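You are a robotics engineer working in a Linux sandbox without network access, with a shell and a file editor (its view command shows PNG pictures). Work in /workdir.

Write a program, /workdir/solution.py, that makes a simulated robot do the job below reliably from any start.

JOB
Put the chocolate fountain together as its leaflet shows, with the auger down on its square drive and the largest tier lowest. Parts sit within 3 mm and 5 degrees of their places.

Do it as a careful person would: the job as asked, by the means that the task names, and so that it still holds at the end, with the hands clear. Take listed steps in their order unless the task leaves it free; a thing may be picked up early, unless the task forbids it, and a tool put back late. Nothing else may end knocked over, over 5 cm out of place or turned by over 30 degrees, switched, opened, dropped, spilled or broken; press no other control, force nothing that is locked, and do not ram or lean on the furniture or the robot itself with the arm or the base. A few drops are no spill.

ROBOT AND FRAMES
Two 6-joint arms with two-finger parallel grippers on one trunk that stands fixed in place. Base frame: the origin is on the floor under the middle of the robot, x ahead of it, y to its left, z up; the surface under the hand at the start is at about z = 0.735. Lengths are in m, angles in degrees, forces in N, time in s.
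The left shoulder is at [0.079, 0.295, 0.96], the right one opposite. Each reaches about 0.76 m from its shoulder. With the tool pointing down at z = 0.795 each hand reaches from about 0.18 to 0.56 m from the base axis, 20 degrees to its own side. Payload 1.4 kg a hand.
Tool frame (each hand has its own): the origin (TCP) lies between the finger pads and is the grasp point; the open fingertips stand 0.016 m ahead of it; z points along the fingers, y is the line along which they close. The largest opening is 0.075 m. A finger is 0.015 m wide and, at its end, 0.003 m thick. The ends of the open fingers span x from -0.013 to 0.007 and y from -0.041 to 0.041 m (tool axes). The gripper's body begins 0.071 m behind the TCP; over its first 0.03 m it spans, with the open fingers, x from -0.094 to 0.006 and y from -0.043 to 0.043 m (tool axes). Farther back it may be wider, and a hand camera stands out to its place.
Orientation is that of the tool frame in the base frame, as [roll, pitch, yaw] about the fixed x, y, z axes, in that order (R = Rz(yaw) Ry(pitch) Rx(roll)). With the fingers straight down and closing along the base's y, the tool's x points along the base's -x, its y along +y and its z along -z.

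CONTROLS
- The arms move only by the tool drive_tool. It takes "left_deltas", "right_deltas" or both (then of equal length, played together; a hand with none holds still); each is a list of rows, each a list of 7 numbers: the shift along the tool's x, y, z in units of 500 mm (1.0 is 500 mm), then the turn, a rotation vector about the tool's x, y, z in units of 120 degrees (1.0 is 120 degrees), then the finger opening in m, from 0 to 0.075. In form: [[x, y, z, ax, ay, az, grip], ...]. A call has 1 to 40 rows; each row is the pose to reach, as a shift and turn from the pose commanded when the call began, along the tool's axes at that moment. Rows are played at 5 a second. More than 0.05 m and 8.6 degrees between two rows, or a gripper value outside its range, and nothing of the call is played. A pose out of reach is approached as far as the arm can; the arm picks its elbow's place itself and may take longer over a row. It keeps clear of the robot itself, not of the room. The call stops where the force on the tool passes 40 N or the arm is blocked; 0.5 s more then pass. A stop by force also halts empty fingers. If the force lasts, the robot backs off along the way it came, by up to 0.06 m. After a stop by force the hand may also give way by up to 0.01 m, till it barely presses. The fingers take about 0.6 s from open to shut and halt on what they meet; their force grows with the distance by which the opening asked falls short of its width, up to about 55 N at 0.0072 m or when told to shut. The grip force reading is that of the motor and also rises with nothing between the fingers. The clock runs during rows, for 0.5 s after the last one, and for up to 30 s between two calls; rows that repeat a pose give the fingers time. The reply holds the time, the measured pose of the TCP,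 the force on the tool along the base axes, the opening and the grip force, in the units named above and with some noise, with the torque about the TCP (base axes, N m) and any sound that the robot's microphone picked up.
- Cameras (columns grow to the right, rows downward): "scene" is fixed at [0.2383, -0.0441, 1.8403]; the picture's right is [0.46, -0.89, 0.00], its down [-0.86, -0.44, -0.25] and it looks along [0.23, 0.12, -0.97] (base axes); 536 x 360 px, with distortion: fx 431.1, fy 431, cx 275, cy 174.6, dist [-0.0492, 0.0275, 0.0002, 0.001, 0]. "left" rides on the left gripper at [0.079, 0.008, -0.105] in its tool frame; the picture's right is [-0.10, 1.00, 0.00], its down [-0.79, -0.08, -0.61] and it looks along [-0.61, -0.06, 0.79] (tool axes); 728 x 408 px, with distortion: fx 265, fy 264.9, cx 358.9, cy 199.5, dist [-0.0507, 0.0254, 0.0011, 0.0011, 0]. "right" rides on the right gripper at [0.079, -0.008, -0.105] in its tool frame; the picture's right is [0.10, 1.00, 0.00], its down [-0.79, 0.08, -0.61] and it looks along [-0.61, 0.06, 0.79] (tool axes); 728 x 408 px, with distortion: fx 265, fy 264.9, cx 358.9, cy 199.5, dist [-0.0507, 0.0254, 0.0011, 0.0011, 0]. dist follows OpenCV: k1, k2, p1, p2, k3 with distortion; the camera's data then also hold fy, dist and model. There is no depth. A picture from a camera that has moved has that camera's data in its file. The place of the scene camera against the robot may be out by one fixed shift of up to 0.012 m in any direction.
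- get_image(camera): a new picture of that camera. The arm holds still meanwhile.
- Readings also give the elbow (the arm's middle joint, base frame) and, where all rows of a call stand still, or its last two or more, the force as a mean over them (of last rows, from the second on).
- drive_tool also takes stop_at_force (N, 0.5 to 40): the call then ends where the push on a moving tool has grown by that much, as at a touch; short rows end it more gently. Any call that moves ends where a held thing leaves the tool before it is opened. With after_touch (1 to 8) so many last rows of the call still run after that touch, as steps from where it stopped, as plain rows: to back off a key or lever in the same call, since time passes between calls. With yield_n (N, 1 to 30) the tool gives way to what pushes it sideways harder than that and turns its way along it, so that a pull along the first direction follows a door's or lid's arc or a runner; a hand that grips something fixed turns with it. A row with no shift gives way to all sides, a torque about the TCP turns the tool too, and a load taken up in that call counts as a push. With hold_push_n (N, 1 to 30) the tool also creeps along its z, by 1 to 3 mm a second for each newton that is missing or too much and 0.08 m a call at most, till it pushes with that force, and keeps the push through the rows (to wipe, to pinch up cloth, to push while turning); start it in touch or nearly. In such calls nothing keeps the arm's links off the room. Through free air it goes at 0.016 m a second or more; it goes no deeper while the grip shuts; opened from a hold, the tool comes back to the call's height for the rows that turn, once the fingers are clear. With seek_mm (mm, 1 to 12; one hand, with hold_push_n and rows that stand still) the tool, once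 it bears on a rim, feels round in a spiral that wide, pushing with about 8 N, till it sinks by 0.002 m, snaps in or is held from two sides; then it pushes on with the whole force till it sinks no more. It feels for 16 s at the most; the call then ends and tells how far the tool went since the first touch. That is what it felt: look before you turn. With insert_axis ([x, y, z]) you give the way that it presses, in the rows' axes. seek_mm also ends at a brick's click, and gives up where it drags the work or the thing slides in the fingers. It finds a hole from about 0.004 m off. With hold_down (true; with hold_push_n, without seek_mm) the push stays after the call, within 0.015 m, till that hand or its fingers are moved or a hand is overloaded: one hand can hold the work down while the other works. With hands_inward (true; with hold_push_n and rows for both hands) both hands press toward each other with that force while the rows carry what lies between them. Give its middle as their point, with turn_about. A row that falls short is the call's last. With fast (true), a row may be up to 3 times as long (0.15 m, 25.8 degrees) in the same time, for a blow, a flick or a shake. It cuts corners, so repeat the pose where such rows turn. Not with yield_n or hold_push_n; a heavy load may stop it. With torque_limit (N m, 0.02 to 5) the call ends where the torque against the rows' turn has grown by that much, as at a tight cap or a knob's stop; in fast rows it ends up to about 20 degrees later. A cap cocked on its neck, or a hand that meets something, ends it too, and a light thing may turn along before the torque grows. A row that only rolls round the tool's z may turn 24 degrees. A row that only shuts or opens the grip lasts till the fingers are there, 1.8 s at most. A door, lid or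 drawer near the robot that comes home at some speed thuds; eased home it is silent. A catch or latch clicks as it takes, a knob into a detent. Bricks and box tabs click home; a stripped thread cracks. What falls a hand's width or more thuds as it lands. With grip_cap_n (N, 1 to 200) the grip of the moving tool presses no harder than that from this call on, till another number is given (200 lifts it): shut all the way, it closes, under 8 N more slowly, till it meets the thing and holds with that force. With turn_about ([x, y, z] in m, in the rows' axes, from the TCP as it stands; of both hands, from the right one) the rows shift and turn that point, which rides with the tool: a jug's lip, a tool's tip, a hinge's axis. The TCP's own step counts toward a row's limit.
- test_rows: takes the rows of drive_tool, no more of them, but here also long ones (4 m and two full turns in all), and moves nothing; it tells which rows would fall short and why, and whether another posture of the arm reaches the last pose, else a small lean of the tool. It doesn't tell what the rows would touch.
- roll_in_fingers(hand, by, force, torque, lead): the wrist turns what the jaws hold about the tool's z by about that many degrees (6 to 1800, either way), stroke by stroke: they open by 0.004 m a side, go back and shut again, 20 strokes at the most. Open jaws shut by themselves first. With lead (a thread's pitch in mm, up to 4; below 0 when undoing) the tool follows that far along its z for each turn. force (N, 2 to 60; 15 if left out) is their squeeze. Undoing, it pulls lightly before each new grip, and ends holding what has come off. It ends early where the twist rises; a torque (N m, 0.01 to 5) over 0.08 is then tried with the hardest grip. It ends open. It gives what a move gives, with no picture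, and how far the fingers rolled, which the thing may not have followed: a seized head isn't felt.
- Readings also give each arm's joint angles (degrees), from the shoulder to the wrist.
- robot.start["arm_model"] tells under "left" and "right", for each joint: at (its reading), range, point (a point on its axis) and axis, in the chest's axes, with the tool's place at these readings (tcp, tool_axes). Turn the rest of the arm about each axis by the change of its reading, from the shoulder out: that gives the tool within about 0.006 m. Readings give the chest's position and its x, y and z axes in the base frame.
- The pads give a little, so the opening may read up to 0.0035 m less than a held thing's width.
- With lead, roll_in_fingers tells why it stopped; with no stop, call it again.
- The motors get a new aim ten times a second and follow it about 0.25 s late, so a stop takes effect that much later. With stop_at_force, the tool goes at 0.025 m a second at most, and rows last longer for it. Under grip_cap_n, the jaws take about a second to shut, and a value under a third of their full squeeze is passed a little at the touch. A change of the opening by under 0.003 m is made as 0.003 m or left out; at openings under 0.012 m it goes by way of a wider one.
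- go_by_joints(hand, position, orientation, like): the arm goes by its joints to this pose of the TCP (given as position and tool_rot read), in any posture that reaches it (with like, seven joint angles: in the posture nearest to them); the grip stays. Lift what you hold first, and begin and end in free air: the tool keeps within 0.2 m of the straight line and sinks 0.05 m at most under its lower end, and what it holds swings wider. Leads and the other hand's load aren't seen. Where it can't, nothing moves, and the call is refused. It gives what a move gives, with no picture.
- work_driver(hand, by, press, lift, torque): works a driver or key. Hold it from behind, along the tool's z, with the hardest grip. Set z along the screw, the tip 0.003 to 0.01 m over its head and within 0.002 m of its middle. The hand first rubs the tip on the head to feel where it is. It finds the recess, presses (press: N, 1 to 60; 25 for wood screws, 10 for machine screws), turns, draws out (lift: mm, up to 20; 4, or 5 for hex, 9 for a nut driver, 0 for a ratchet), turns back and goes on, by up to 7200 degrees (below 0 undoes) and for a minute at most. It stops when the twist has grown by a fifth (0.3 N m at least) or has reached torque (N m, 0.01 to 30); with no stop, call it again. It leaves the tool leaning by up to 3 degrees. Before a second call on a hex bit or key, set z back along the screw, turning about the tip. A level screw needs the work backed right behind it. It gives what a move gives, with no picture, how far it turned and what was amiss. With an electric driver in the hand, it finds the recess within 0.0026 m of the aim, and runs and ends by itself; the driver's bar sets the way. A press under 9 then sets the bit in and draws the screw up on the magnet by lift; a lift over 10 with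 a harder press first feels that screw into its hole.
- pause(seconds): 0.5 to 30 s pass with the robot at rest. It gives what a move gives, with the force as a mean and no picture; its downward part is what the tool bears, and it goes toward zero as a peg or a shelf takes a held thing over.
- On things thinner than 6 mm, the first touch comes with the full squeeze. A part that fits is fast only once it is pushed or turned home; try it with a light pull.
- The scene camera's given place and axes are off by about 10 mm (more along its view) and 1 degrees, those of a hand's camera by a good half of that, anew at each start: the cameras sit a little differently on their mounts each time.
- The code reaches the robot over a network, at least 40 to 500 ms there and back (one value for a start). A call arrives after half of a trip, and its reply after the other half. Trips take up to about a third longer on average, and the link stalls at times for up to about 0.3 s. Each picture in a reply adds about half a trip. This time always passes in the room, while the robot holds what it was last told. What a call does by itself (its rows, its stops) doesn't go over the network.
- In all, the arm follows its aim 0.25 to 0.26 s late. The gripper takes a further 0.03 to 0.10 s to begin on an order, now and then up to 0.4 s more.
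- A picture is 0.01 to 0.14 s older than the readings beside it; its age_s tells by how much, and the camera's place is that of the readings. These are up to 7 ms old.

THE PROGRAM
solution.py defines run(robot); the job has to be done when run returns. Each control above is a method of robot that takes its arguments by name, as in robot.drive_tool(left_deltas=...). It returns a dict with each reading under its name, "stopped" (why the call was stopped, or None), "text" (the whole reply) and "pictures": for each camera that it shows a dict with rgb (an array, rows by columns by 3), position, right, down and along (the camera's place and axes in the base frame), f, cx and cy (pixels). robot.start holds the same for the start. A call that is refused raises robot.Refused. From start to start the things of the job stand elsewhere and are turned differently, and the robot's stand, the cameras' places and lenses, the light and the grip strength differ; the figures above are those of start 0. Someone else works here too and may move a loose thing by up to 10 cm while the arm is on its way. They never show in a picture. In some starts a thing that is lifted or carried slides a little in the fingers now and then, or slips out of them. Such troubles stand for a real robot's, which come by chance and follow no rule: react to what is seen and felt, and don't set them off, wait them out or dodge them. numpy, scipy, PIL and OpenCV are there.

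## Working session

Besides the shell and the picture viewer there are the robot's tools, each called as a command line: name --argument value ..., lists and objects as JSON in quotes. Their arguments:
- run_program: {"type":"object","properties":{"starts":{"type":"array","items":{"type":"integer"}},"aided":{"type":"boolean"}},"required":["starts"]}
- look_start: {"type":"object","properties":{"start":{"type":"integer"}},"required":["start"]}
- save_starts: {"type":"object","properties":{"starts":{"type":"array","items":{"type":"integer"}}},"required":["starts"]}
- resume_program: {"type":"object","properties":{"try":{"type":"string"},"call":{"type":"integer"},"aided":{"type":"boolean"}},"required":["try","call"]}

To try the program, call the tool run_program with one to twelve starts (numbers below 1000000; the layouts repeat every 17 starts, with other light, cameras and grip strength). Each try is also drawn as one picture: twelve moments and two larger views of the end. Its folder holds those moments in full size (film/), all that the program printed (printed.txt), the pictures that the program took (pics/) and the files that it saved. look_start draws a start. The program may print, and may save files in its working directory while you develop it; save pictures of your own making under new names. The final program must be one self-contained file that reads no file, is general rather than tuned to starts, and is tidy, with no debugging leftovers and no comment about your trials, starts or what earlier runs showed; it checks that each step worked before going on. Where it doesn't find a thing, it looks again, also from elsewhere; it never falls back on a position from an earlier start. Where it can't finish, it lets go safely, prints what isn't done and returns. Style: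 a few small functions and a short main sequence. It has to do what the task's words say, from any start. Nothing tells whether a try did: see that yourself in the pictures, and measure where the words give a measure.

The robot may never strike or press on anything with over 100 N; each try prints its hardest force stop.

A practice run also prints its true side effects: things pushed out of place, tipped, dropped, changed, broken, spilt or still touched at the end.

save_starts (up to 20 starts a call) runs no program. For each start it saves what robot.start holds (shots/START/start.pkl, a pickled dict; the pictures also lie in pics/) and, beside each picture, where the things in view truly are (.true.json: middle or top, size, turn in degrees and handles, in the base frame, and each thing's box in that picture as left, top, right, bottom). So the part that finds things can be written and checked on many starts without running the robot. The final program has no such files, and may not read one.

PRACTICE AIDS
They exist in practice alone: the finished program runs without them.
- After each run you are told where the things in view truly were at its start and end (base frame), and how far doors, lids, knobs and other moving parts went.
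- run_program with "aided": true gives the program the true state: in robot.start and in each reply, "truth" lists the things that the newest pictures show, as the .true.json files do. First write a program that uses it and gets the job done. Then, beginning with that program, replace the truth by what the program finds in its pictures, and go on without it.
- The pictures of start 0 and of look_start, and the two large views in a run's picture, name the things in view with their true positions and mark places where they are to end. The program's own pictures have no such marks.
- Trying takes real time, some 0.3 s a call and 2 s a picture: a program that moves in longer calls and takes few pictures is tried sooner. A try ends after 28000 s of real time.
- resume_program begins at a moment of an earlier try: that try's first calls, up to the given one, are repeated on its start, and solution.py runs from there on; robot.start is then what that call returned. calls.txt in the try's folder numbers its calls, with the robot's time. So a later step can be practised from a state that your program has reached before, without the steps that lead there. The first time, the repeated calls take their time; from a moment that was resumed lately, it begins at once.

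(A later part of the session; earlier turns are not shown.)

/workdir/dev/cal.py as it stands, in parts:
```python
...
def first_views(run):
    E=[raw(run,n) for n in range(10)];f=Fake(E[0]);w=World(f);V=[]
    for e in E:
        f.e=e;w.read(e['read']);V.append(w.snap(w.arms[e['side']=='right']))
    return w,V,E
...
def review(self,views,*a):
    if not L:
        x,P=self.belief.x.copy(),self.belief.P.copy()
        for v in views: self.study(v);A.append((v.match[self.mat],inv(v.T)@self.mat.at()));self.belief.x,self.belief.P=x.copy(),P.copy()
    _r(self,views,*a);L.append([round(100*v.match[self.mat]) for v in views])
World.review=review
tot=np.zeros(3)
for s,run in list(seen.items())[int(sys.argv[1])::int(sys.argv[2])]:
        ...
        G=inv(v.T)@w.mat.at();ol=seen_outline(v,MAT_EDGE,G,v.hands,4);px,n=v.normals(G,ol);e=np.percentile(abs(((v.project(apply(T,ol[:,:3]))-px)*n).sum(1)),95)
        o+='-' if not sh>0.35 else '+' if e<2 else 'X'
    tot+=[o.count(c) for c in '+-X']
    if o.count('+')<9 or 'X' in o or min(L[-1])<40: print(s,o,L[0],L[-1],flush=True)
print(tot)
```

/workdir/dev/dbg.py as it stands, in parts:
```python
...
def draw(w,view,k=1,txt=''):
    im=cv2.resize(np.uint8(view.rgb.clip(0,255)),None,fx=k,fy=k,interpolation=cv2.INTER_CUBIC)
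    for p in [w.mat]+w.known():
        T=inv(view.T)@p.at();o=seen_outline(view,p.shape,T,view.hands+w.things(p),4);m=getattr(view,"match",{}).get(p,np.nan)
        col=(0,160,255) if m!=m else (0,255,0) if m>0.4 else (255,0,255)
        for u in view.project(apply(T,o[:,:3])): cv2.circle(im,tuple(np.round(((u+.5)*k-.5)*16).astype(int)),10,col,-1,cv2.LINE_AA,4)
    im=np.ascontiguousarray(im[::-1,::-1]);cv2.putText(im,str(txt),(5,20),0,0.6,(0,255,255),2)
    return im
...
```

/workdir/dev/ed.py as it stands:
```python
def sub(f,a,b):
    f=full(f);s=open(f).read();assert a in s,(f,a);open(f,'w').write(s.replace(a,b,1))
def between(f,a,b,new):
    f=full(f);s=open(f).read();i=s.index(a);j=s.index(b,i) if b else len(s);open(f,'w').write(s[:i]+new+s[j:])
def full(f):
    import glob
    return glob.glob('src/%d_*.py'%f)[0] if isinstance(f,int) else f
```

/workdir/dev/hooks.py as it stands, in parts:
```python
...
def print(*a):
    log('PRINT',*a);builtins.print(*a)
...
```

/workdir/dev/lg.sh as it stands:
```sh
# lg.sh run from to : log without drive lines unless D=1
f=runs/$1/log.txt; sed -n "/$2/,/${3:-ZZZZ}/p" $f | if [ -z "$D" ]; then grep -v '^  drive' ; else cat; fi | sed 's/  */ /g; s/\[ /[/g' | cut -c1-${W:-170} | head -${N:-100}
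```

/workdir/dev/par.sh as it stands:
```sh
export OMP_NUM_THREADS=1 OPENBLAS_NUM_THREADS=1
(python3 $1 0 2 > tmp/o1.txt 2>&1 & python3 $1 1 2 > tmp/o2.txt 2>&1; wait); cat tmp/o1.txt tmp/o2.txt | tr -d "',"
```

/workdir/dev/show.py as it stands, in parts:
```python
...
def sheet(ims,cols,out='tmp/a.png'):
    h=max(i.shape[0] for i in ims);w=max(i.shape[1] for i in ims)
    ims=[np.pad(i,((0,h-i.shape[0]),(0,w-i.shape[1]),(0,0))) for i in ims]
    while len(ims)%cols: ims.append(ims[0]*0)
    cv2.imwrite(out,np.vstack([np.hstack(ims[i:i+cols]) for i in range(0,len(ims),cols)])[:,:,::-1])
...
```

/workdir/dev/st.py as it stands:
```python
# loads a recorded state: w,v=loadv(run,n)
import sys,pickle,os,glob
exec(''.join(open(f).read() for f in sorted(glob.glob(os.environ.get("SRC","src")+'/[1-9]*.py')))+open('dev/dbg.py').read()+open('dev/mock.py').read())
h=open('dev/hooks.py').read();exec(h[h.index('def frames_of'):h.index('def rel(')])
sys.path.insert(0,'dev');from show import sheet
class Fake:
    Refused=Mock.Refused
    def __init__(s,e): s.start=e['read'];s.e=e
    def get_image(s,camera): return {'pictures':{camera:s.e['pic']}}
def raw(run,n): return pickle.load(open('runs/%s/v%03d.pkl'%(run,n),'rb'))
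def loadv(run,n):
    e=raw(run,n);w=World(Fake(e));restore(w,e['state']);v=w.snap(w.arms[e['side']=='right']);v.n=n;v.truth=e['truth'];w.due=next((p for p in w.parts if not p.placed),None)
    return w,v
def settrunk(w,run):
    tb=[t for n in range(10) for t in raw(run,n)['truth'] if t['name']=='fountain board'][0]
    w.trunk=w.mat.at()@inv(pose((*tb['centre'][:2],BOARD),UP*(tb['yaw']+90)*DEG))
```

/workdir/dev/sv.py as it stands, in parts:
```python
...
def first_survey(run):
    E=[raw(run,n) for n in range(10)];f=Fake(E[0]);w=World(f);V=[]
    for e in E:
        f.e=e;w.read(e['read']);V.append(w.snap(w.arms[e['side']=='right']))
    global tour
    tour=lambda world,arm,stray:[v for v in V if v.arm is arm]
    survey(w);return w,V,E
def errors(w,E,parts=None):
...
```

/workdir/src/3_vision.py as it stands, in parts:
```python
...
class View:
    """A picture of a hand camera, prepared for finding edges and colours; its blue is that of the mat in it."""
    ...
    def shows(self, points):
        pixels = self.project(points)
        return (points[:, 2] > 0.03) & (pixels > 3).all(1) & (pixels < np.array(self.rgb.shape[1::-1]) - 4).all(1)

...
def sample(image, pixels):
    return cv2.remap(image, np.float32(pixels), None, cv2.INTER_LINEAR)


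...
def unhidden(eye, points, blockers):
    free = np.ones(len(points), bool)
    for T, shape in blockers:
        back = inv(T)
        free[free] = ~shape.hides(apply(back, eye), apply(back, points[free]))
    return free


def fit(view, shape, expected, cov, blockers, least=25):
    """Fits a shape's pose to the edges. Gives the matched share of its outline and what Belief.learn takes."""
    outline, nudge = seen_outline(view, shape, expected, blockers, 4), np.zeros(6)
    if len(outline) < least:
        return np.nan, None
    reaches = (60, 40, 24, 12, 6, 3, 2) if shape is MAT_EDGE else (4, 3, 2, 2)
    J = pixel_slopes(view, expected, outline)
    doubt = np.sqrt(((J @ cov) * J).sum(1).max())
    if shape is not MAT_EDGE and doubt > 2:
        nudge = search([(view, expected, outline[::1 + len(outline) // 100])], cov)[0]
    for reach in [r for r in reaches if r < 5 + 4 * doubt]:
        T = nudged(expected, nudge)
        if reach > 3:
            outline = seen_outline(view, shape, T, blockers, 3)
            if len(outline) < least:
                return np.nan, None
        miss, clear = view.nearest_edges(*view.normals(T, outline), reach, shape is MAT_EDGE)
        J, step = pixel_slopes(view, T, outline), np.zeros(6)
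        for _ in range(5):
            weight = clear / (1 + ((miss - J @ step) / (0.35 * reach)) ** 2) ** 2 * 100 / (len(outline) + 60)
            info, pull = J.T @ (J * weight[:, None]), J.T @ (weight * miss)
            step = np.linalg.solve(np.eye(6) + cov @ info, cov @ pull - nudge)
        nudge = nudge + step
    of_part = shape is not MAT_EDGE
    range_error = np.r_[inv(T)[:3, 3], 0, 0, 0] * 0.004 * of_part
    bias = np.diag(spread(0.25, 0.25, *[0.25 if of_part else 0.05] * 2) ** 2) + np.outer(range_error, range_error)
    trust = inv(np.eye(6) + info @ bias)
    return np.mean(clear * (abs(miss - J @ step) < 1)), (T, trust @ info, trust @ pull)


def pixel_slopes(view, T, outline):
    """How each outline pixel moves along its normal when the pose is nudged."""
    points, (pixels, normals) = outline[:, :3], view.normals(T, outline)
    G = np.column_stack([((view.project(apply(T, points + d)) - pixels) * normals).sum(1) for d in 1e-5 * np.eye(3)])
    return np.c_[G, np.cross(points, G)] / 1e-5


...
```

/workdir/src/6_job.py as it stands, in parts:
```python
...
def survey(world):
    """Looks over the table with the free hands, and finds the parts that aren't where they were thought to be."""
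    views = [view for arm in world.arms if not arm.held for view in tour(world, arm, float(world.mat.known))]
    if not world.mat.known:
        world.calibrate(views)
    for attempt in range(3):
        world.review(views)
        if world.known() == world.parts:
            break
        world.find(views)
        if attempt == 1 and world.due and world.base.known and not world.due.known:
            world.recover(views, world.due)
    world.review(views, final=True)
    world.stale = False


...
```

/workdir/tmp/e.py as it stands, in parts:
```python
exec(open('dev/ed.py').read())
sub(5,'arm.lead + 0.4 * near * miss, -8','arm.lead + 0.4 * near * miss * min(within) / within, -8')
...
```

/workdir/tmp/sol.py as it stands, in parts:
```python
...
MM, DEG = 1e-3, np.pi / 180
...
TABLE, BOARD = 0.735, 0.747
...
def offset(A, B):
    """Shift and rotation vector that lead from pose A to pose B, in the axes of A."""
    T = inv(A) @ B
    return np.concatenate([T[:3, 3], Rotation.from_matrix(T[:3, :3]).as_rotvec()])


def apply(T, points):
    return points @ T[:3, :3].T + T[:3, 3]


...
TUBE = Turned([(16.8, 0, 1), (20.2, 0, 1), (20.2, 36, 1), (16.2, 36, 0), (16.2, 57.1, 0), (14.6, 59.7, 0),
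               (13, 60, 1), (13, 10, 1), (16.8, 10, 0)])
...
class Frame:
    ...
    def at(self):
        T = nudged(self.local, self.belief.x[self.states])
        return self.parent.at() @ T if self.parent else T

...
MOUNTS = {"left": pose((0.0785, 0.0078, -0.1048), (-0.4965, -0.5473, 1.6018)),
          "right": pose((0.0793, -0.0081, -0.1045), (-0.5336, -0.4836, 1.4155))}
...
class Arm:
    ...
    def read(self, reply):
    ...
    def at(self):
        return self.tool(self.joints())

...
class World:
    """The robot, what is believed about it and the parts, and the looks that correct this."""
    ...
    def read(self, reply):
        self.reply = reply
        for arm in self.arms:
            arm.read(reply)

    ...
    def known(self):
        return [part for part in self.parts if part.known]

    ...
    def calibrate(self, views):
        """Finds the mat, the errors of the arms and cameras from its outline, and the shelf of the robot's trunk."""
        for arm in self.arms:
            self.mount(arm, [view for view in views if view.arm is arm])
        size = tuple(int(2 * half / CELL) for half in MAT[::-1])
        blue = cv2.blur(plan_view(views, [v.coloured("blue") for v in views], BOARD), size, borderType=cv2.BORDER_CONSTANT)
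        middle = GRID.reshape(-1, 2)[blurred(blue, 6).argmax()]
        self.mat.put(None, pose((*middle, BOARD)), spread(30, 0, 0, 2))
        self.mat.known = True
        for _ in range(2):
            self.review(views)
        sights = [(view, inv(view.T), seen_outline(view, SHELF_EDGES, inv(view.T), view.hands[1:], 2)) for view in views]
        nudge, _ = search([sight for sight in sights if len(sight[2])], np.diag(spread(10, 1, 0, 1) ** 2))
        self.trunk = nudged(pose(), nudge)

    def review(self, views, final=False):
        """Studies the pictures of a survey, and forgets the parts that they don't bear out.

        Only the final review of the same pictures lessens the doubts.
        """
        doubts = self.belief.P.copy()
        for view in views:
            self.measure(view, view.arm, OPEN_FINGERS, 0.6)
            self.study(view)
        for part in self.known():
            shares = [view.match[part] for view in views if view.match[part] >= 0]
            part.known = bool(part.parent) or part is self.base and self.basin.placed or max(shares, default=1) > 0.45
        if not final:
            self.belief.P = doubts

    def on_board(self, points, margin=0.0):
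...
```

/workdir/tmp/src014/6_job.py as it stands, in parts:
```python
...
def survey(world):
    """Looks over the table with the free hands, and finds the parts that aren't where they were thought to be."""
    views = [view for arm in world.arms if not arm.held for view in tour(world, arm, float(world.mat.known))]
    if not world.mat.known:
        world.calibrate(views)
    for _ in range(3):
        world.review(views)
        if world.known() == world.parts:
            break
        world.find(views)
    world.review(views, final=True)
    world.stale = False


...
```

```bash
cd /workdir && python3 - <<'E'
s=open('dev/cal.py').read()
s=s.replace("round(100*v.match[self.mat])","round(100*np.nan_to_num(v.match[self.mat]))").replace("'+' if e<2 else 'X'","'+' if e<4 else 'X'").replace("o.count('+')<9 or 'X' in o or min(L[-1])<40","o.count('+')<9 or 'X' in o or min(L[-1])<40")
open('dev/cal.py','w').write(s)
E
time timeout 570 bash dev/par.sh dev/cal.py
```

```text
39 +++-+++X++ [77 73 48 51 60 77 60 57 78 67] [77 73 48 51 60 77 60 57 78 67]
41 ++++++X++X [96 83 84 71 73 92 82 99 87 57] [96 83 84 71 72 92 82 99 87 57]
48 ++X+++++++ [66 87 58 58 53 85 81 82 73 54] [66 87 58 58 53 85 81 82 73 55]
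51 ++X+++++++ [71 68 51 66 72 65 73 57 78 70] [71 67 51 66 72 65 73 57 79 70]
55 +++++++++X [53 87 74 55 80 93 69 100 90 73] [70 87 76 63 80 93 69 100 89 73]
60 ++X++++++- [73 81 50 49 45 95 72 92 92 69] [73 81 50 49 44 95 72 92 93 69]
63 ++X+++X++X [57 82 65 60 70 84 83 76 80 73] [56 81 65 59 70 84 83 76 81 73]
66 XXXX+++X++ [48 55 47 59 45 71 60 54 77 81] [47 55 47 60 45 70 61 54 77 81]
68 ++X+++++++ [72 66 51 65 71 64 76 55 71 68] [71 66 51 65 71 65 76 54 71 68]
70 ++++++X++X [94 86 88 81 80 90 77 88 84 65] [94 86 88 81 80 90 76 88 84 65]
75 ++++++X++- [87 81 76 67 67 93 81 100 90 59] [87 81 76 67 67 93 82 100 90 59]
80 ++X++++++X [60 81 58 58 71 81 82 74 80 70] [59 81 58 58 71 82 81 74 80 70]
85 +X-+++++++ [52 45 28 55 57 67 72 51 64 60] [51 46 28 55 57 67 72 51 63 60]
87 ++++++-++X [93 81 83 79 72 88 68 88 84 66] [94 81 83 79 72 88 69 87 83 65]
91 ++X++++X++ [89 82 77 76 78 89 81 67 92 79] [90 83 77 76 78 89 81 67 93 79]
101 -XXXXX+X++ [0 42 37 55 54 86 71 62 80 76] [55 42 37 55 43 86 70 61 80 75]
103 ++X+++++++ [59 81 56 68 78 80 73 68 75 73] [59 81 56 68 78 80 73 68 75 72]
107 +++++++X++ [77 74 44 50 60 78 62 58 77 68] [75 74 43 50 60 77 63 59 77 68]
109 +++++++++X [96 84 89 73 76 93 78 100 91 60] [96 84 89 73 76 93 78 100 91 60]
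111 ++X+++++++ [38 77 52 47 49 96 75 94 94 71] [4 78 52 50 49 96 75 94 94 71]
[189.   6.  35.]
37 ++X+++++++ [75 85 60 65 49 94 91 82 82 52] [75 84 61 65 49 94 91 83 83 52]
40 ++X+++++++ [88 80 67 74 75 87 78 55 91 80] [88 81 69 74 75 87 78 55 91 79]
50 +++++++X++ [90 60 45 60 65 89 70 63 84 78] [90 60 46 59 66 89 71 63 84 78]
52 ++X+++++++ [60 83 61 70 77 80 85 74 89 77] [60 83 61 70 77 80 85 73 88 77]
59 ++++X-++++ [67 75 48 69 80 70 55 47 61 50] [68 75 48 69 80 71 55 47 61 52]
62 +++++++++X [73 80 73 74 76 73 70 70 54 68] [72 80 73 74 76 72 70 71 54 68]
64 ++++++X+++ [60 78 64 68 78 69 81 74 71 75] [60 79 64 68 79 68 81 75 71 75]
67 -X+++++X++ [0 66 50 65 66 94 70 64 81 76] [92 66 50 64 66 94 69 64 82 76]
69 ++X+++++++ [62 83 63 69 79 75 83 74 88 79] [62 83 64 68 79 75 82 74 88 79]
74 ++X++++X++ [84 82 73 75 74 88 78 63 91 81] [83 81 73 75 74 88 78 64 90 81]
77 ++X+++++++ [67 77 48 49 50 96 65 88 91 69] [66 77 49 51 50 96 65 89 91 69]
83 -++++++X++ [55 69 54 73 72 72 64 55 81 82] [55 69 54 73 72 72 64 55 81 82]
86 ++X+++++++ [63 83 59 70 78 79 82 70 89 75] [62 83 59 70 78 79 82 70 89 75]
90 ++X++++X++ [61 71 35 46 58 66 57 56 72 63] [61 71 35 46 58 66 58 56 72 63]
93 +++++X++++ [72 73 48 69 81 32 74 64 76 70] [73 73 48 68 81 35 74 64 76 70]
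100 -++++++X++ [26 72 56 74 72 76 62 55 77 83] [32 72 56 75 72 76 62 54 77 83]
102 -X-XX+++++ [2 45 17 33 41 58 66 48 66 60] [1 46 17 30 39 59 68 47 65 60]
104 +++++++++X [89 85 81 77 76 87 81 84 81 61] [89 85 81 77 75 87 81 87 81 61]
106 +++++++++X [73 86 78 61 84 91 72 99 87 70] [73 86 78 64 84 91 71 100 87 70]
108 +++++++X++ [86 85 78 76 76 88 78 66 90 81] [87 85 79 76 76 88 78 66 90 81]
110 +++++X++++ [69 72 48 67 79 78 71 55 66 60] [69 72 48 67 79 78 71 55 66 60]
[188.   6.  26.]
real	1m38.966s
user	3m6.654s
sys	0m1.036s
```

```bash
cd /workdir && export OMP_NUM_THREADS=1 OPENBLAS_NUM_THREADS=1 && cat > tmp/t.py <<'E'
exec(open('dev/tb.py').read().split("if __name__=='__main__':")[0])
ims=[]
_n=View.nearest_edges
class Done(Exception): pass
def ne(self,px,nr,reach,of_mat):
    m,c=_n(self,px,nr,reach,of_mat)
    if of_mat:
        if reach in(60,24,3):
            im=np.uint8(self.rgb.clip(0,255)).copy()
            for p,n,a,b in list(zip(px,nr,m,c))[::2]: cv2.line(im,tuple(np.int32(p)),tuple(np.int32(p+n*a*(b>0))),(255*(1-float(b)),255*float(b),0),1);cv2.circle(im,tuple(np.int32(p)),1,(0,0,255),-1)
            ims.append(im[::-1,::-1][:,60:560].copy())
        if reach==3: raise Done
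    return m,c
View.nearest_edges=ne
for r in sys.argv[1:]:
    try: first_survey(r)
    except Done: pass
sheet(ims[:9],3)
E
python3 tmp/t.py 019_start102 019_start111 019_start101
```

```text
(no output)
```

View /workdir/tmp/a.png

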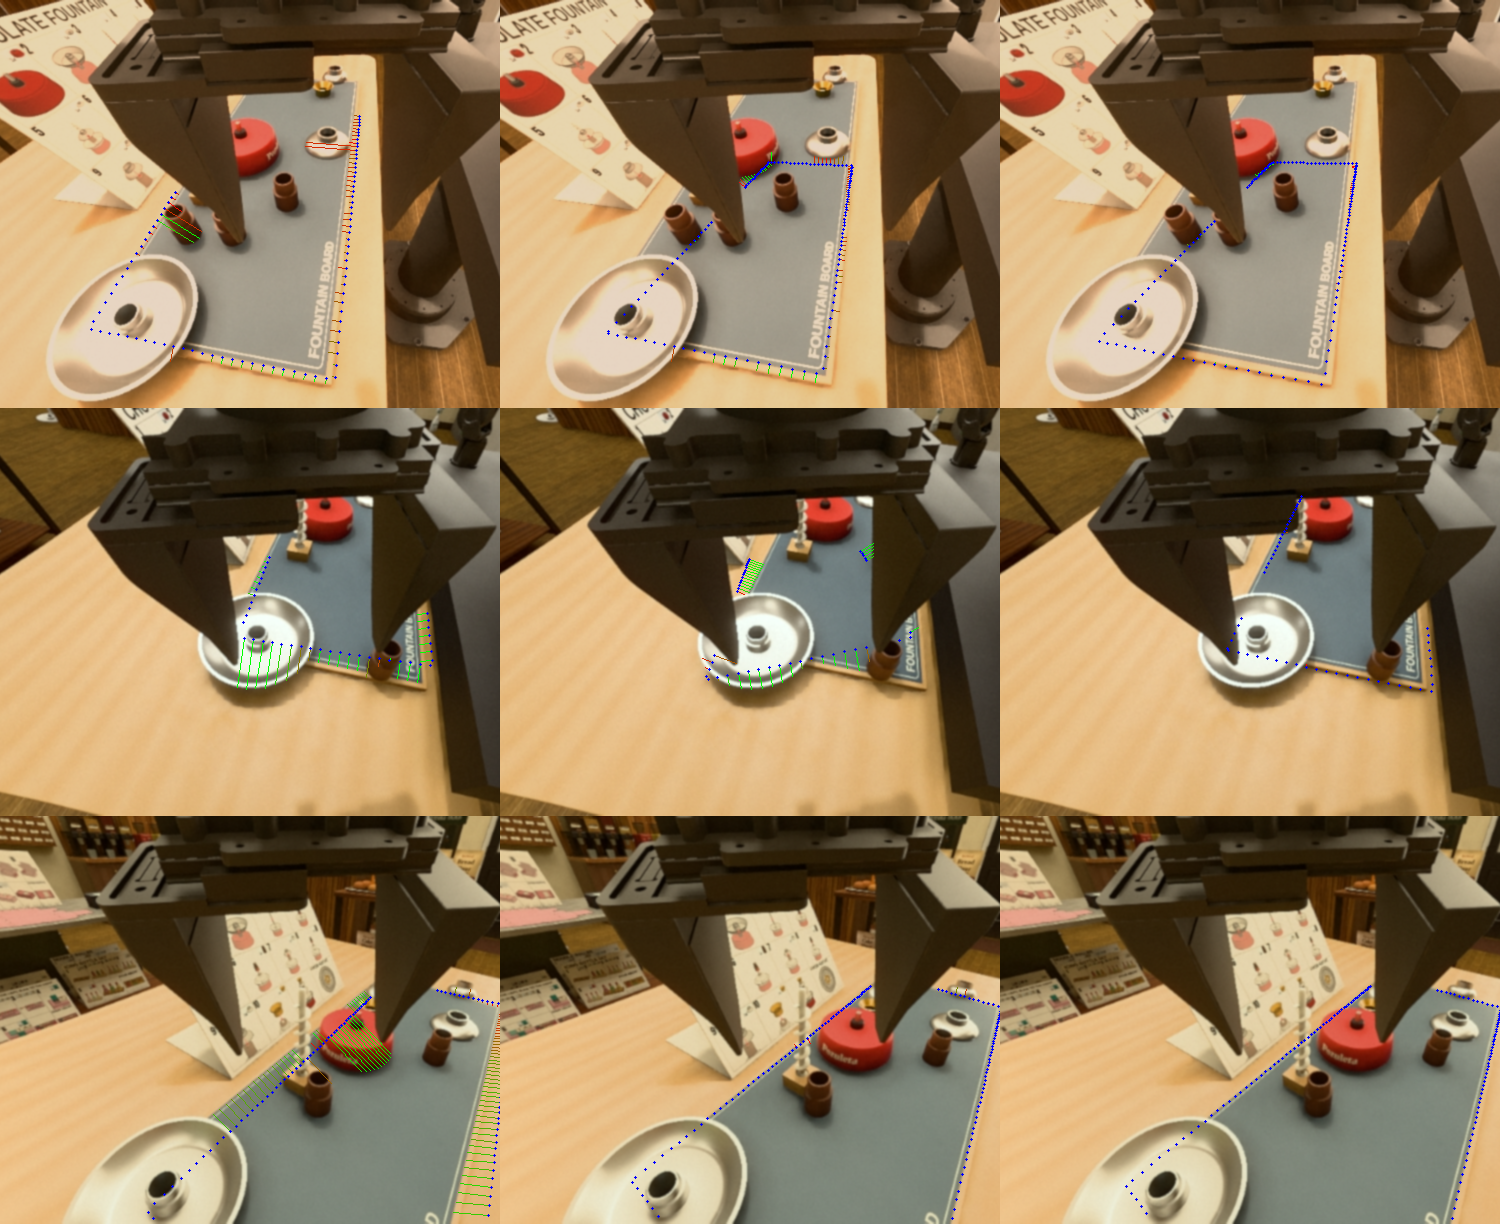

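```bash
cd /workdir && python3 - <<'E'
exec(open('dev/ed.py').read())
sub(3,'''        J, step = pixel_slopes(view, T, outline), np.zeros(6)
        for _ in range(5):
            weight = clear / (1 + ((miss - J @ step) / (0.35 * reach)) ** 2) ** 2 * 100 / (len(outline) + 60)
''','''        J, step = pixel_slopes(view, T, outline), np.zeros(6)
        worth = clear * 100 / (len(outline) + 60) * min(4 / reach, 1) ** 3
        for _ in range(5):
            weight = worth / (1 + ((miss - J @ step) / (0.35 * reach)) ** 2) ** 2
''')
s=open('dev/cal.py').read()
s=s.replace("'+' if e<4 else 'X'","'+' if e<4 else 'x' if e<10 else 'X'").replace("o.count('+')<9 or 'X' in o or min(L[-1])<40","'-' in o or 'X' in o or min(L[-1])<40").replace("'+-X'","'+-xX'").replace("zeros(3)","zeros(4)")
open('dev/cal.py','w').write(s)
E
time timeout 570 bash dev/par.sh dev/cal.py
```

```text
41 +++++++++X [96 83 83 71 72 92 82 99 87 56] [96 83 84 71 72 92 82 99 87 57]
48 ++X+++++++ [66 87 58 58 53 85 82 82 73 53] [66 87 57 58 54 85 81 83 73 56]
63 ++X+++++++ [58 82 65 59 70 84 83 76 81 73] [56 82 65 59 70 84 83 76 81 73]
68 ++X+++++++ [70 68 51 65 71 64 76 54 72 69] [71 68 51 65 72 65 77 55 71 69]
85 ++-+++++++ [51 47 27 55 57 68 72 51 63 60] [51 47 28 55 57 67 72 51 64 60]
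101 -XXXxx+X++ [0 42 37 55 54 87 71 61 80 76] [53 42 37 55 43 87 71 62 81 76]
103 ++X+++++++ [58 81 56 68 77 81 73 68 75 72] [59 81 56 67 78 81 73 69 75 72]
109 +++++++++X [96 84 89 73 76 93 78 100 91 59] [96 84 89 73 76 93 78 100 91 60]
[209.   2.   9.  10.]
50 +++++++X++ [90 60 45 60 66 89 71 64 84 78] [90 60 45 60 66 89 71 63 84 78]
52 ++X+++++++ [60 83 61 70 77 80 85 73 89 77] [60 83 61 70 77 80 86 74 88 76]
67 -x+++++X++ [0 66 50 64 66 94 69 64 81 76] [79 66 50 64 66 94 69 64 82 76]
69 ++X+++++++ [62 83 63 69 79 76 83 74 88 79] [62 82 63 69 79 75 83 75 88 79]
86 ++X+++++++ [63 83 59 69 78 79 83 70 89 75] [63 83 58 69 78 79 82 70 88 75]
90 ++x++++x++ [58 71 36 46 58 65 58 56 72 63] [59 71 36 46 58 66 58 56 72 63]
102 -+-+x+++++ [22 47 27 47 46 59 68 47 65 60] [23 48 27 47 46 58 68 47 66 60]
[200.   3.  12.   5.]
real	1m39.563s
user	3m7.629s
sys	0m0.875s
```

```bash
cd /workdir && export OMP_NUM_THREADS=1 OPENBLAS_NUM_THREADS=1 && cat > tmp/t.py <<'E'
exec(open('dev/cal.py').read().split("_r=World.review")[0])
ims=[]
_r=World.review
def review(self,views,*a):
    if not ims: ims.extend(draw(self,v) for v in views[:3])
    _r(self,views,*a);print([round(100*np.nan_to_num(v.match[self.mat])) for v in views],[(self.belief.x[a.offsets]/DEG).round(1) for a in self.arms],self.mat.at()[:3,3],[a.root.at()[:3,3] for a in self.arms]);ims.extend(draw(self,v) for v in views[:3])
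World.review=review
w,V,E=first_views(sys.argv[1]);w.calibrate(V)
sheet([cv2.resize(i,None,fx=.68,fy=.68,interpolation=cv2.INTER_AREA) for i in ims],3)
E
python3 tmp/t.py 019_start101
```

```text
[0, 42, 37, 55, 54, 87, 71, 62, 80, 76] [array([-0.3,  0.3,  0.2,  2.5, -1.1,  2.4]), array([ 0. ,  0.2, -0.1, -1. , -2.1, -0.7])] [ 0.42 -0.12  0.75] [array([0.06, 0.3 , 0.96]), array([ 0.05, -0.3 ,  0.96])]
[65, 42, 36, 54, 53, 87, 71, 62, 81, 76] [array([-0.7, -0. ,  0.1,  3.7, -1.8,  1.7]), array([ 0. ,  0.4, -0.1, -1.1, -2.1, -0.7])] [ 0.42 -0.12  0.75] [array([0.07, 0.3 , 0.96]), array([ 0.05, -0.3 ,  0.96])]
```

View /workdir/tmp/a.png

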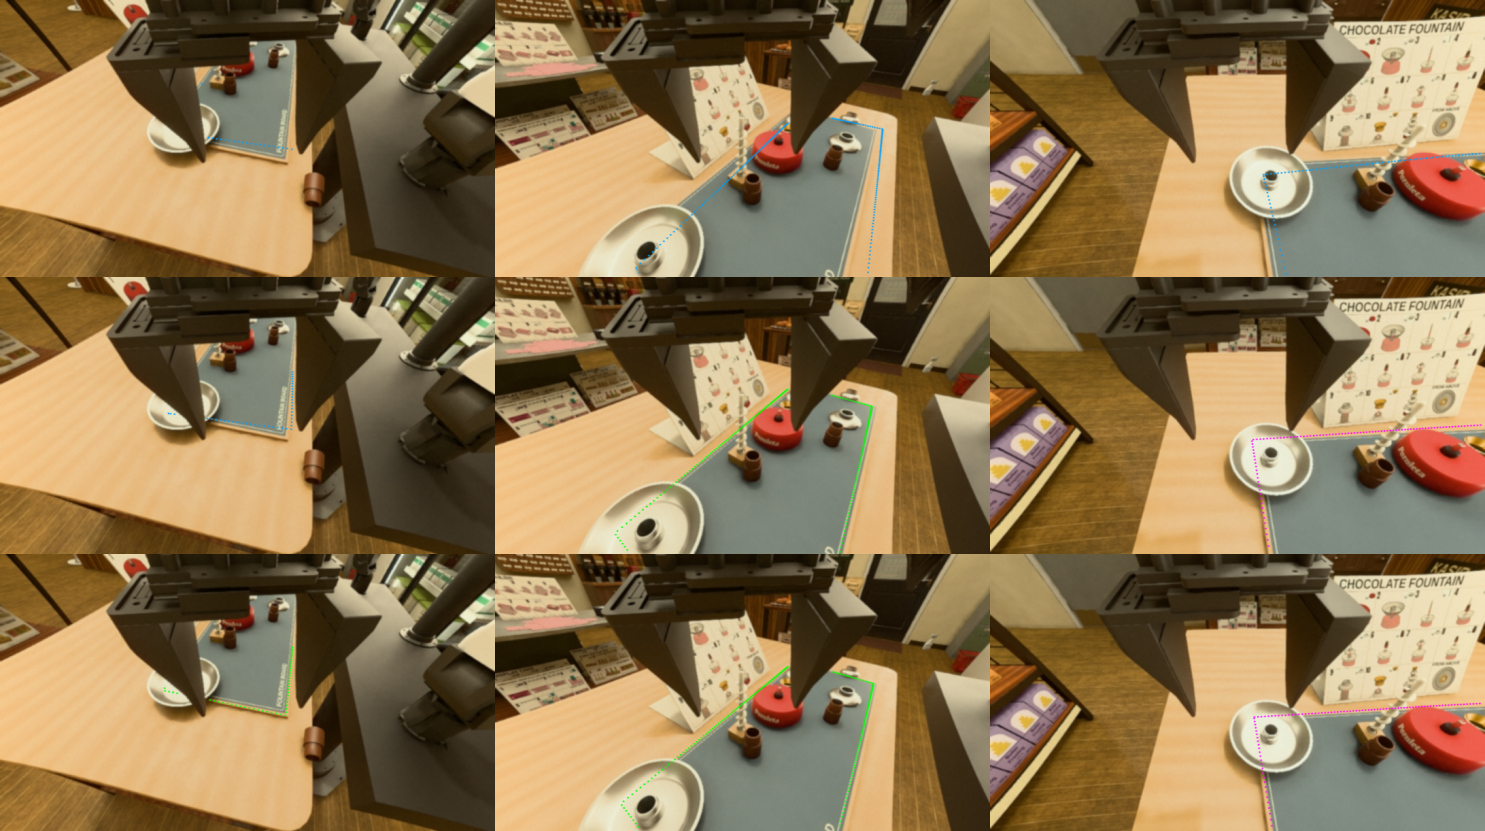

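```bash
cd /workdir && export OMP_NUM_THREADS=1 OPENBLAS_NUM_THREADS=1 && cat > tmp/t.py <<'E'
exec(open('dev/cal.py').read().split("_r=World.review")[0])
ims=[]
_n=View.nearest_edges
class Done(Exception): pass
def ne(self,px,nr,reach,of_mat):
    m,c=_n(self,px,nr,reach,of_mat)
    if of_mat and self is V[1]:
        k=(px[:,0]>330)&(px[:,0]<460)&(px[:,1]>100)&(px[:,1]<200)
        print(reach,m[k][::3].round(1),c[k][::3].round(1))
        if reach==6:
            i=np.flatnonzero(k)[3];L=px[i]+np.arange(-12,13)[:,None]*nr[i];print(sample(self.image,L[None])[0].T.round(),sample(self.by_mat,L[None]))
        if reach==2: raise Done
    return m,c
View.nearest_edges=ne
w,V,E=first_views(sys.argv[1])
try: w.calibrate(V)
except Done: pass
print([(offset(MOUNTS[a.side],inv(a.at())@a.camera.at())[:3]/MM).round() for a in w.arms],[t for t in E[1]['truth'] if 'board' in t['name']])
E
python3 tmp/t.py 019_start101; grep -m12 "look .* l " runs/019_start101/log.txt | cut -c1-120
```

```text
60 [-54.3 -51.2 -47.   14.   -3.1   8.2   0.3  15.9  16.6  17.1  17.8  18.4  19.2  20.1  20.7  21.5  22.4  23.3] [1.  1.  0.9 0.9 0.2 0.1 0.  0.6 0.8 0.8 0.7 0.7 0.6 0.6 0.7 0.7 0.6 0.6]
40 [-40.5 -40.5   2.2   1.9  -3.9 -41.    6.2   3.3   3.6   3.7   4.1   4.4   4.9   5.3   5.5   5.9   6.2   6.8   7.2] [0.  0.  0.6 0.9 0.  0.  0.2 0.8 0.8 0.7 0.7 0.6 0.6 0.7 0.6 0.6 0.7 0.6 0.6]
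24 [-24.5 -24.5   0.7   0.6  -5.6   3.2   1.    1.4   1.6   2.    2.1   2.3   2.6   2.7   2.9   3.    3.3   3.8] [0.  0.  1.  0.1 0.1 0.  0.6 0.8 0.8 0.7 0.7 0.6 0.6 0.7 0.6 0.6 0.7 0.7]
12 [-12.5 -12.5   0.3   0.3  -6.2   2.6  -0.3   0.5   0.6   0.6   0.8   0.6   0.9   0.9   1.1   1.    1.1   1.3] [0.  0.  0.9 0.3 0.1 0.  0.4 0.8 0.9 0.8 0.6 0.6 0.6 0.6 0.6 0.6 0.7 0.7]
6 [-6.5 -6.9  0.  -0.5 -6.6  2.2 -0.   0.1  0.1  0.1  0.2  0.1  0.3  0.2  0.1  0.1  0.1  0.2] [0.  0.  1.  0.  0.  0.  0.7 0.8 0.8 0.7 0.7 0.6 0.6 0.7 0.7 0.6 0.7 0.8]
[[220. 222. 224. 226. 228. 228. 229. 229. 229. 229. 226. 222. 224. 234. 242. 244. 245. 245. 245. 245. 245. 246. 246. 245. 243.]
 [125. 127. 129. 131. 134. 136. 137. 141. 150. 162. 175. 184. 194. 208. 216. 218. 218. 218. 218. 219. 220. 220. 221. 220. 220.]
 [ 95.  98. 101. 103. 106. 107. 109. 114. 124. 138. 152. 160. 167. 176. 179. 178. 177. 177. 178. 179. 180. 182. 183. 182. 182.]] [[0.34 0.97 1.   1.   1.   1.   1.   1.   1.   1.   1.   0.5  0.   0.   0.   0.   0.   0.   0.   0.   0.   0.   0.   0.   0.  ]]
3 [-3.5 -4.   0.2 -0.3 -4.   2.1 -0.6  0.   0.  -0.   0.   0.   0.1 -0.   0.1 -0.1 -0.  -0. ] [0.  0.  0.8 0.5 0.  0.  0.2 0.8 0.8 0.7 0.7 0.6 0.6 0.6 0.6 0.6 0.7 0.6]
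2 [-2.5 -2.  -0.1 -0.6 -3.   2.  -0.1 -0.  -0.1 -0.   0.  -0.   0.2 -0.1 -0.  -0.1 -0.1  0.1] [0.  0.  1.  0.  0.  0.1 0.7 0.8 0.8 0.7 0.7 0.6 0.6 0.7 0.7 0.6 0.7 0.8]
[array([ 2., -2., -3.]), array([-0., -1.,  0.])] [{'name': 'fountain board', 'centre': [0.425, -0.125, 0.753], 'size': [0.76, 0.33, 0.036], 'yaw': -90.0, 'tilt': 0, 'foot_top_z': [0.735, 0.771]}]
    look 10 l c25 basi:80 auge:58 midd:69 mat:40 d [-2.   1.9 -0.7]
    look 11 l c27 basi:78 auge:58 d [-0.4  0.6  0. ]
    look 12 l c30 basi:74 auge:57 d [-0.1  0.   0.2] basin@[ 32.9 358.7 -49. ] t[ 0.3 -0. ] dh[-0.   0.2 -0.1  0.1  0.1]
    look 13 l c32 basi:58 auge:56 midd:41 mat:36 d [-0.5 -0.7 -1.3] basin@[ 26.8 358.9   2.8] t[ 1.5 -0.2] dh[ 0.1  0.  
    look 14 l c35 base:86 basi:61 lowe:80 medi:93 mat:0 d [ 1.9  1.  -0.8] basin@[ 0.8  3.7 43.1] t[ 0.  -0.4] dh[-0.  -
    look 16 l c44 base:75 basi:59 lowe:82 medi:72 mat:0 d [-0.8 -0.9 -0.3] basin@[-1.5 -0.8 18.7] t[ 0.3 -0.2] dh[-0.  -
    look 18 l c54 base:94 basi:59 lowe:84 medi:78 mat:0 d [ 0.1 -0.3  0.1] basin@[-0.4 -0.2  1. ] t[ 0.4 -0.2] dh[-0.  -
    look 20 l c57 base:96 basi:61 lowe:85 medi:72 mat:0 d [ 0.1  0.2 -0.4]
    look 21 l c59 basi:66 auge:40 lowe:83 larg:63 medi:80 mat:0 d [-0.7 -0.8 -0.3]
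    look 29 l c80 basi:72 auge:59 lowe:77 medi:83 mat:0 d [ 0.1 -0.1  0.2] auger@[-0.9 -1.  30.8] t[0.5 0.3] y0 dh[ 0.  
    look 31 l c88 basi:71 auge:55 lowe:77 medi:83 mat:0 d [-0.  -0.1  0. ] auger@[ 0.5 -0.5  0.1] t[0.1 0.1] y-0 dh[ 0.1
    look 34 l c93 basi:74 auge:55 lowe:77 medi:83 mat:0 d [-0.1 -0.1  0. ]
```

```bash
cd /workdir && python3 - <<'E'
exec(open('dev/ed.py').read())
sub(4,'''        for _ in range(2):
            self.review(views)
''','''        for _ in range(3):
            self.review(views, 0.7)
''')
sub(4,'def review(self, views, final=False):','def review(self, views, trust=0.0):')
sub(4,'''        Only the final review of the same pictures lessens the doubts.
''','''        As they are studied more than once, they lessen the doubts only by a share, the trust.
''')
sub(4,'''        if not final:
            self.belief.P = doubts
''','''        self.belief.P = doubts + trust * (self.belief.P - doubts)
''')
sub(6,'world.review(views, final=True)','world.review(views, 1.0)')
E
cat > dev/fs.py <<'E'
# whole first survey on all recorded starts: fs.py k n
exec(open('dev/sv.py').read().split("if __name__")[0])
seen={}
for d in sorted(glob.glob('runs/01[3-9]*')+glob.glob('runs/02*')):
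    if os.path.exists(d+'/v010.pkl') and raw(d[5:],0)['truth']: seen.setdefault(d.split('start')[1],d[5:])
ok=0
for s,run in list(seen.items())[int(sys.argv[1])::int(sys.argv[2])]:
    w,V,E=first_survey(run);er=errors(w,E);m=[round(100*np.nan_to_num(v.match[w.mat],nan=1)) for v in V]
    if er or min(m)<50: print(s,int(s)%17,er,m,flush=True)
    ok+=not er
print('ok',ok)
E
time timeout 3000 bash dev/par.sh dev/fs.py
```

```text
60 9 [upper tube MISSING] [97 90 85 84 73 97 84 92 96 90]
66 15 [crown d6 t5/0] [87 79 74 84 91 95 83 85 95 94]
80 12 [upper tube MISSING] [89 91 77 90 95 96 94 86 90 90]
85 0 [large tier d1 t5/0] [58 62 42 69 72 83 84 78 86 79]
111 9 [upper tube MISSING] [98 86 86 85 83 98 89 94 97 93]
ok 18
59 8 [large tier d1 t7/3] [92 94 88 93 95 88 70 65 71 69]
67 16 [small tier d7 t17/14] [94 85 86 100 90 98 94 87 92 96]
102 0 [basin d11 t2/0] [26 65 39 57 60 82 78 68 84 76]
ok 19
real	6m17.200s
user	12m4.823s
sys	0m1.715s
```

```bash
cd /workdir && N=100 W=150 bash dev/lg.sh 019_start106 'PICK upper' 'PICK small' | sed -E 's/ (base|basi|auge|lowe|larg|midd|medi|smal|crow):[0-9]+//g' | tail -42 | head -26; echo; N=100 W=250 bash dev/lg.sh 019_start111 'PICK small' 'PICK crown' | sed -E 's/ (base|basi|auge|lowe|larg|midd|medi|crow):[0-9]+//g' | cut -c1-150 | sed -n '1,8p;18,42p'
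```

```text
 = plan ('left', 'tilts', [0, -1], 'q', [array([33., -11., 142., 50., 89., 32.]), array([18., 32., 105., 43., 90., -73.])], 'cost inf', 'STAGE [[0. 0.
SET_DOWN left c300 rt1437
 look 97 l c301 uppe:77 mat:100 d [0.3 -0.2 0.5] upper tube@[68.7 218.1 -112.4] t[-0.3 0.3] dh[-0.2 0. 0.2 -0. 0.1]
DESCEND left c301 rt1439
 look 98 l c309 uppe:73 mat:100 d [-0.2 0.4 0.1] upper tube@[69.3 223. -135.5] t[-0.1 -0.1] dh[-0.1 0.1 0.2 0.1 0. ]
DESCEND left c309 rt1474
 look 99 l c316 uppe:77 mat:100 d [0.2 0.1 0.3] upper tube@[70.6 221.6 -152.6] t[-0.3 -0.1] dh[-0.2 0.3 0.2 0.3 0.1]
DESCEND left c316 rt1504
 look 100 l c323 uppe:73 mat:100 d [0.4 -0.1 0.3] upper tube@[71.1 220.2 -170.9] t[-0. -0.] dh[-0.1 0. 0.1 0. 0. ]
 TRUTH tower tube (0.431, 0.237, 0.777) 0 0
 look 101 l c325 uppe:75 mat:99 d [-0.2 0. -0. ]
 look 102 l c327 uppe:71 mat:100 d [0.5 0.1 0. ]
 = set_down upper tube@[70.8 220.2 -171.3] t[-0. 0.2]
PICK upper tube c327 rt1549
PLAN upper tube c327 rt1551
 = plan ('left', 'tilts', [40, 40], 'q', [array([11., 14., 143., -16., 90., 1.]), array([42., 2., 109., 30., 79., -12.])], 'cost 1.4', '')
 look 103 l c329 uppe:90 mat:98 d [0. -0.6 0.2]
 look 104 l c331 uppe:93 mat:98 d [0.3 0.2 0. ]
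 look 105 l c335 uppe:88 mat:99 d [0.1 0.5 -0.1] upper tube@[71.5 220.2 -172. ] t[0.3 -0.3] dh[0.4 0.2 0.3 -0.3 0.3]
 look 106 l c337 uppe:85 mat:99 d [-0.4 -0.2 -0.4] upper tube@[69.2 219.5 -116.3] t[1. -0.5] dh[0.1 0.3 -0.1 -0. -0. ]
CARRY left c337 rt1579
PLAN upper tube c337 rt1579
 = plan ('left', 'tilts', [39, 40], 'q', [array([11., 3., 137., 1., 90., 1.]), array([42., 2., 110., 29., 79., -12.])], 'cost 0.8', '')
SET_DOWN left c338 rt1589
 look 107 l c340 uppe:85 mat:96 d [1. 0.8 0.3] upper tube@[2.4 -0.2 75.4] t[-0.1 -0.4] dh[0. 0.1 -0.1 -0. -0. ]
 look 108 r c341 uppe:71 mat:98 d [0.3 0. 0.3] upper tube@[2.5 -0.3 75.5] t[-0.1 -0.3] dh[0. 0.1 0. 0.1 -0. ]

PICK small tier c404 rt2242
PLAN small tier c404 rt2244
 = plan ('right', 'tilts', [30, 31], 'q', [array([-12., 11., 144., 25., 120., 88.]), array([33., 7., 102., 42., 86., -6.])], 'cost 1.7', '')
 TRUTH small tier (0.2, -0.391, 0.763) 0 0
 look 132 r c407 smal:9 mat:83 d [-0.5 0.6 -0.2]
PRINT small tier: it is no longer where it was
SURVEY c407 rt2260
 = survey [('base', [0.378, -0.081, 0.778], 0), ('small tier', [0.2, -0.39, 0.763], 0), ('crown', [0.437, -0.204, 0.759], 0)]
 = plan ('right', 'tilts', [-5, -5], 'q', [array([-26., 1., 138., 47., 92., -16.]), array([-7., 39., 101., 42., 95., -77.])], 'cost inf', 'STAGE [[0. 
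SET_DOWN right c440 rt2380
 look 147 r c441 smal:81 mat:99 d [0.4 -1. 0.1] small tier@[41.9 -322.4 -129.6] t[-0.2 -0. ] dh[-0.1 0. -0.2 0.1 0.2]
DESCEND right c441 rt2382
 look 148 r c451 smal:82 mat:99 d [-0.7 1.2 -0.5] small tier@[41.1 -322.7 -160.4] t[-0.1 -0. ] dh[-0. -0. -0. -0.1 0.1]
DESCEND right c451 rt2421
 look 149 r c461 smal:85 mat:99 d [-0.4 -0.5 -0. ] small tier@[42.3 -323.1 -190.5] t[-0.3 0.1] dh[0. 0.1 -0.1 0.1 0.1]
 TRUTH small tier (0.419, -0.409, 0.763) 0 0
 look 150 r c463 smal:89 mat:99 d [-0.6 -0.1 0. ]
 look 151 r c465 smal:76 mat:100 d [0.4 0. -0. ]
 = set_down small tier@[41.7 -323.2 -190.7] t[-0.2 0.2]
PICK small tier c465 rt2476
PLAN small tier c465 rt2478
 = plan ('right', 'tilts', [40, 40], 'q', [array([-15., 21., 140., -21., 94., 4.]), array([33., -1., 114., 28., 85., -5.])], 'cost 1.5', '')
 look 152 r c467 smal:79 mat:98 d [0.4 0.5 0.2]
 look 153 r c469 smal:69 mat:87 d [0.3 0.7 0.1]
 look 154 r c474 smal:56 mat:98 d [0.3 -0. 0.2] small tier@[42.2 -323.1 -191. ] t[1.3 -0.5] dh[0.5 -0.3 -0.6 1.5 -0.3]
 look 155 r c476 smal:81 mat:96 d [-0.4 -0.3 -0.3] small tier@[38.4 -322.2 -134.6] t[1.6 -0.5] dh[-0.1 0. -0.1 -0.4 0.1]
CARRY right c476 rt2516
PLAN small tier c476 rt2516
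 = plan ('right', 'tilts', [39, 41], 'q', [array([-15., 9., 136., -4., 94., 4.]), array([30., -1., 114., 28., 77., -15.])], 'cost 0.9', '')
SET_DOWN right c477 rt2525
 look 156 r c479 uppe:75 smal:69 mat:99 d [-0.4 0.4 0.2] small tier@[-1.4 2.2 57.6] t[-0.3 -0.2] dh[-0. 0. 0.1 -0.2 0. ]
 look 157 l c480 uppe:90 smal:77 mat:99 d [0. 0.2 -0.1] small tier@[-1.4 2.1 57.7] t[-0.4 -0.3] dh[-0. 0. 0. -0.1 0. ]
DESCEND right c480 rt2537
```

```bash
cd /workdir && export OMP_NUM_THREADS=1 OPENBLAS_NUM_THREADS=1 && cat > tmp/t.py <<'E'
exec(open('dev/tb.py').read().split("if __name__=='__main__':")[0])
w,V,E=first_survey('019_start111');print([(p.name,p.at()[:2,3].round(3)) for p in w.known() if p.shape is TUBE])
ims=[cv2.resize(draw(w,v),None,fx=.68,fy=.68,interpolation=cv2.INTER_AREA) for v in V if v is not V[7] and v is not V[2]]
# coverage: number of views that see a point 30 mm over the board
x,y=np.mgrid[0.1:0.75:0.005,-0.65:0.65:0.005];P=np.dstack([x,y,0*x+BOARD+0.03]).reshape(-1,3);c=0
for v in V:
    l=apply(inv(v.T),P);c=c+(v.shows(l)&unhidden(v.T[:3,3],P,v.hands)&(norm(l,axis=1)<0.5))
im=cv2.applyColorMap(np.uint8(np.minimum(c.reshape(x.shape),5)*50),cv2.COLORMAP_VIRIDIS)[::-1,::-1,::-1].copy();im[::-1][::20]=255;im[:,10::20]=255
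ims.append(cv2.resize(im,ims[0].shape[1::-1],interpolation=cv2.INTER_NEAREST))
sheet(ims,3)
E
python3 tmp/t.py
```

```text
[('lower tube', array([0.23, 0.02])), ('middle tube', array([0.22, 0.28]))]
```

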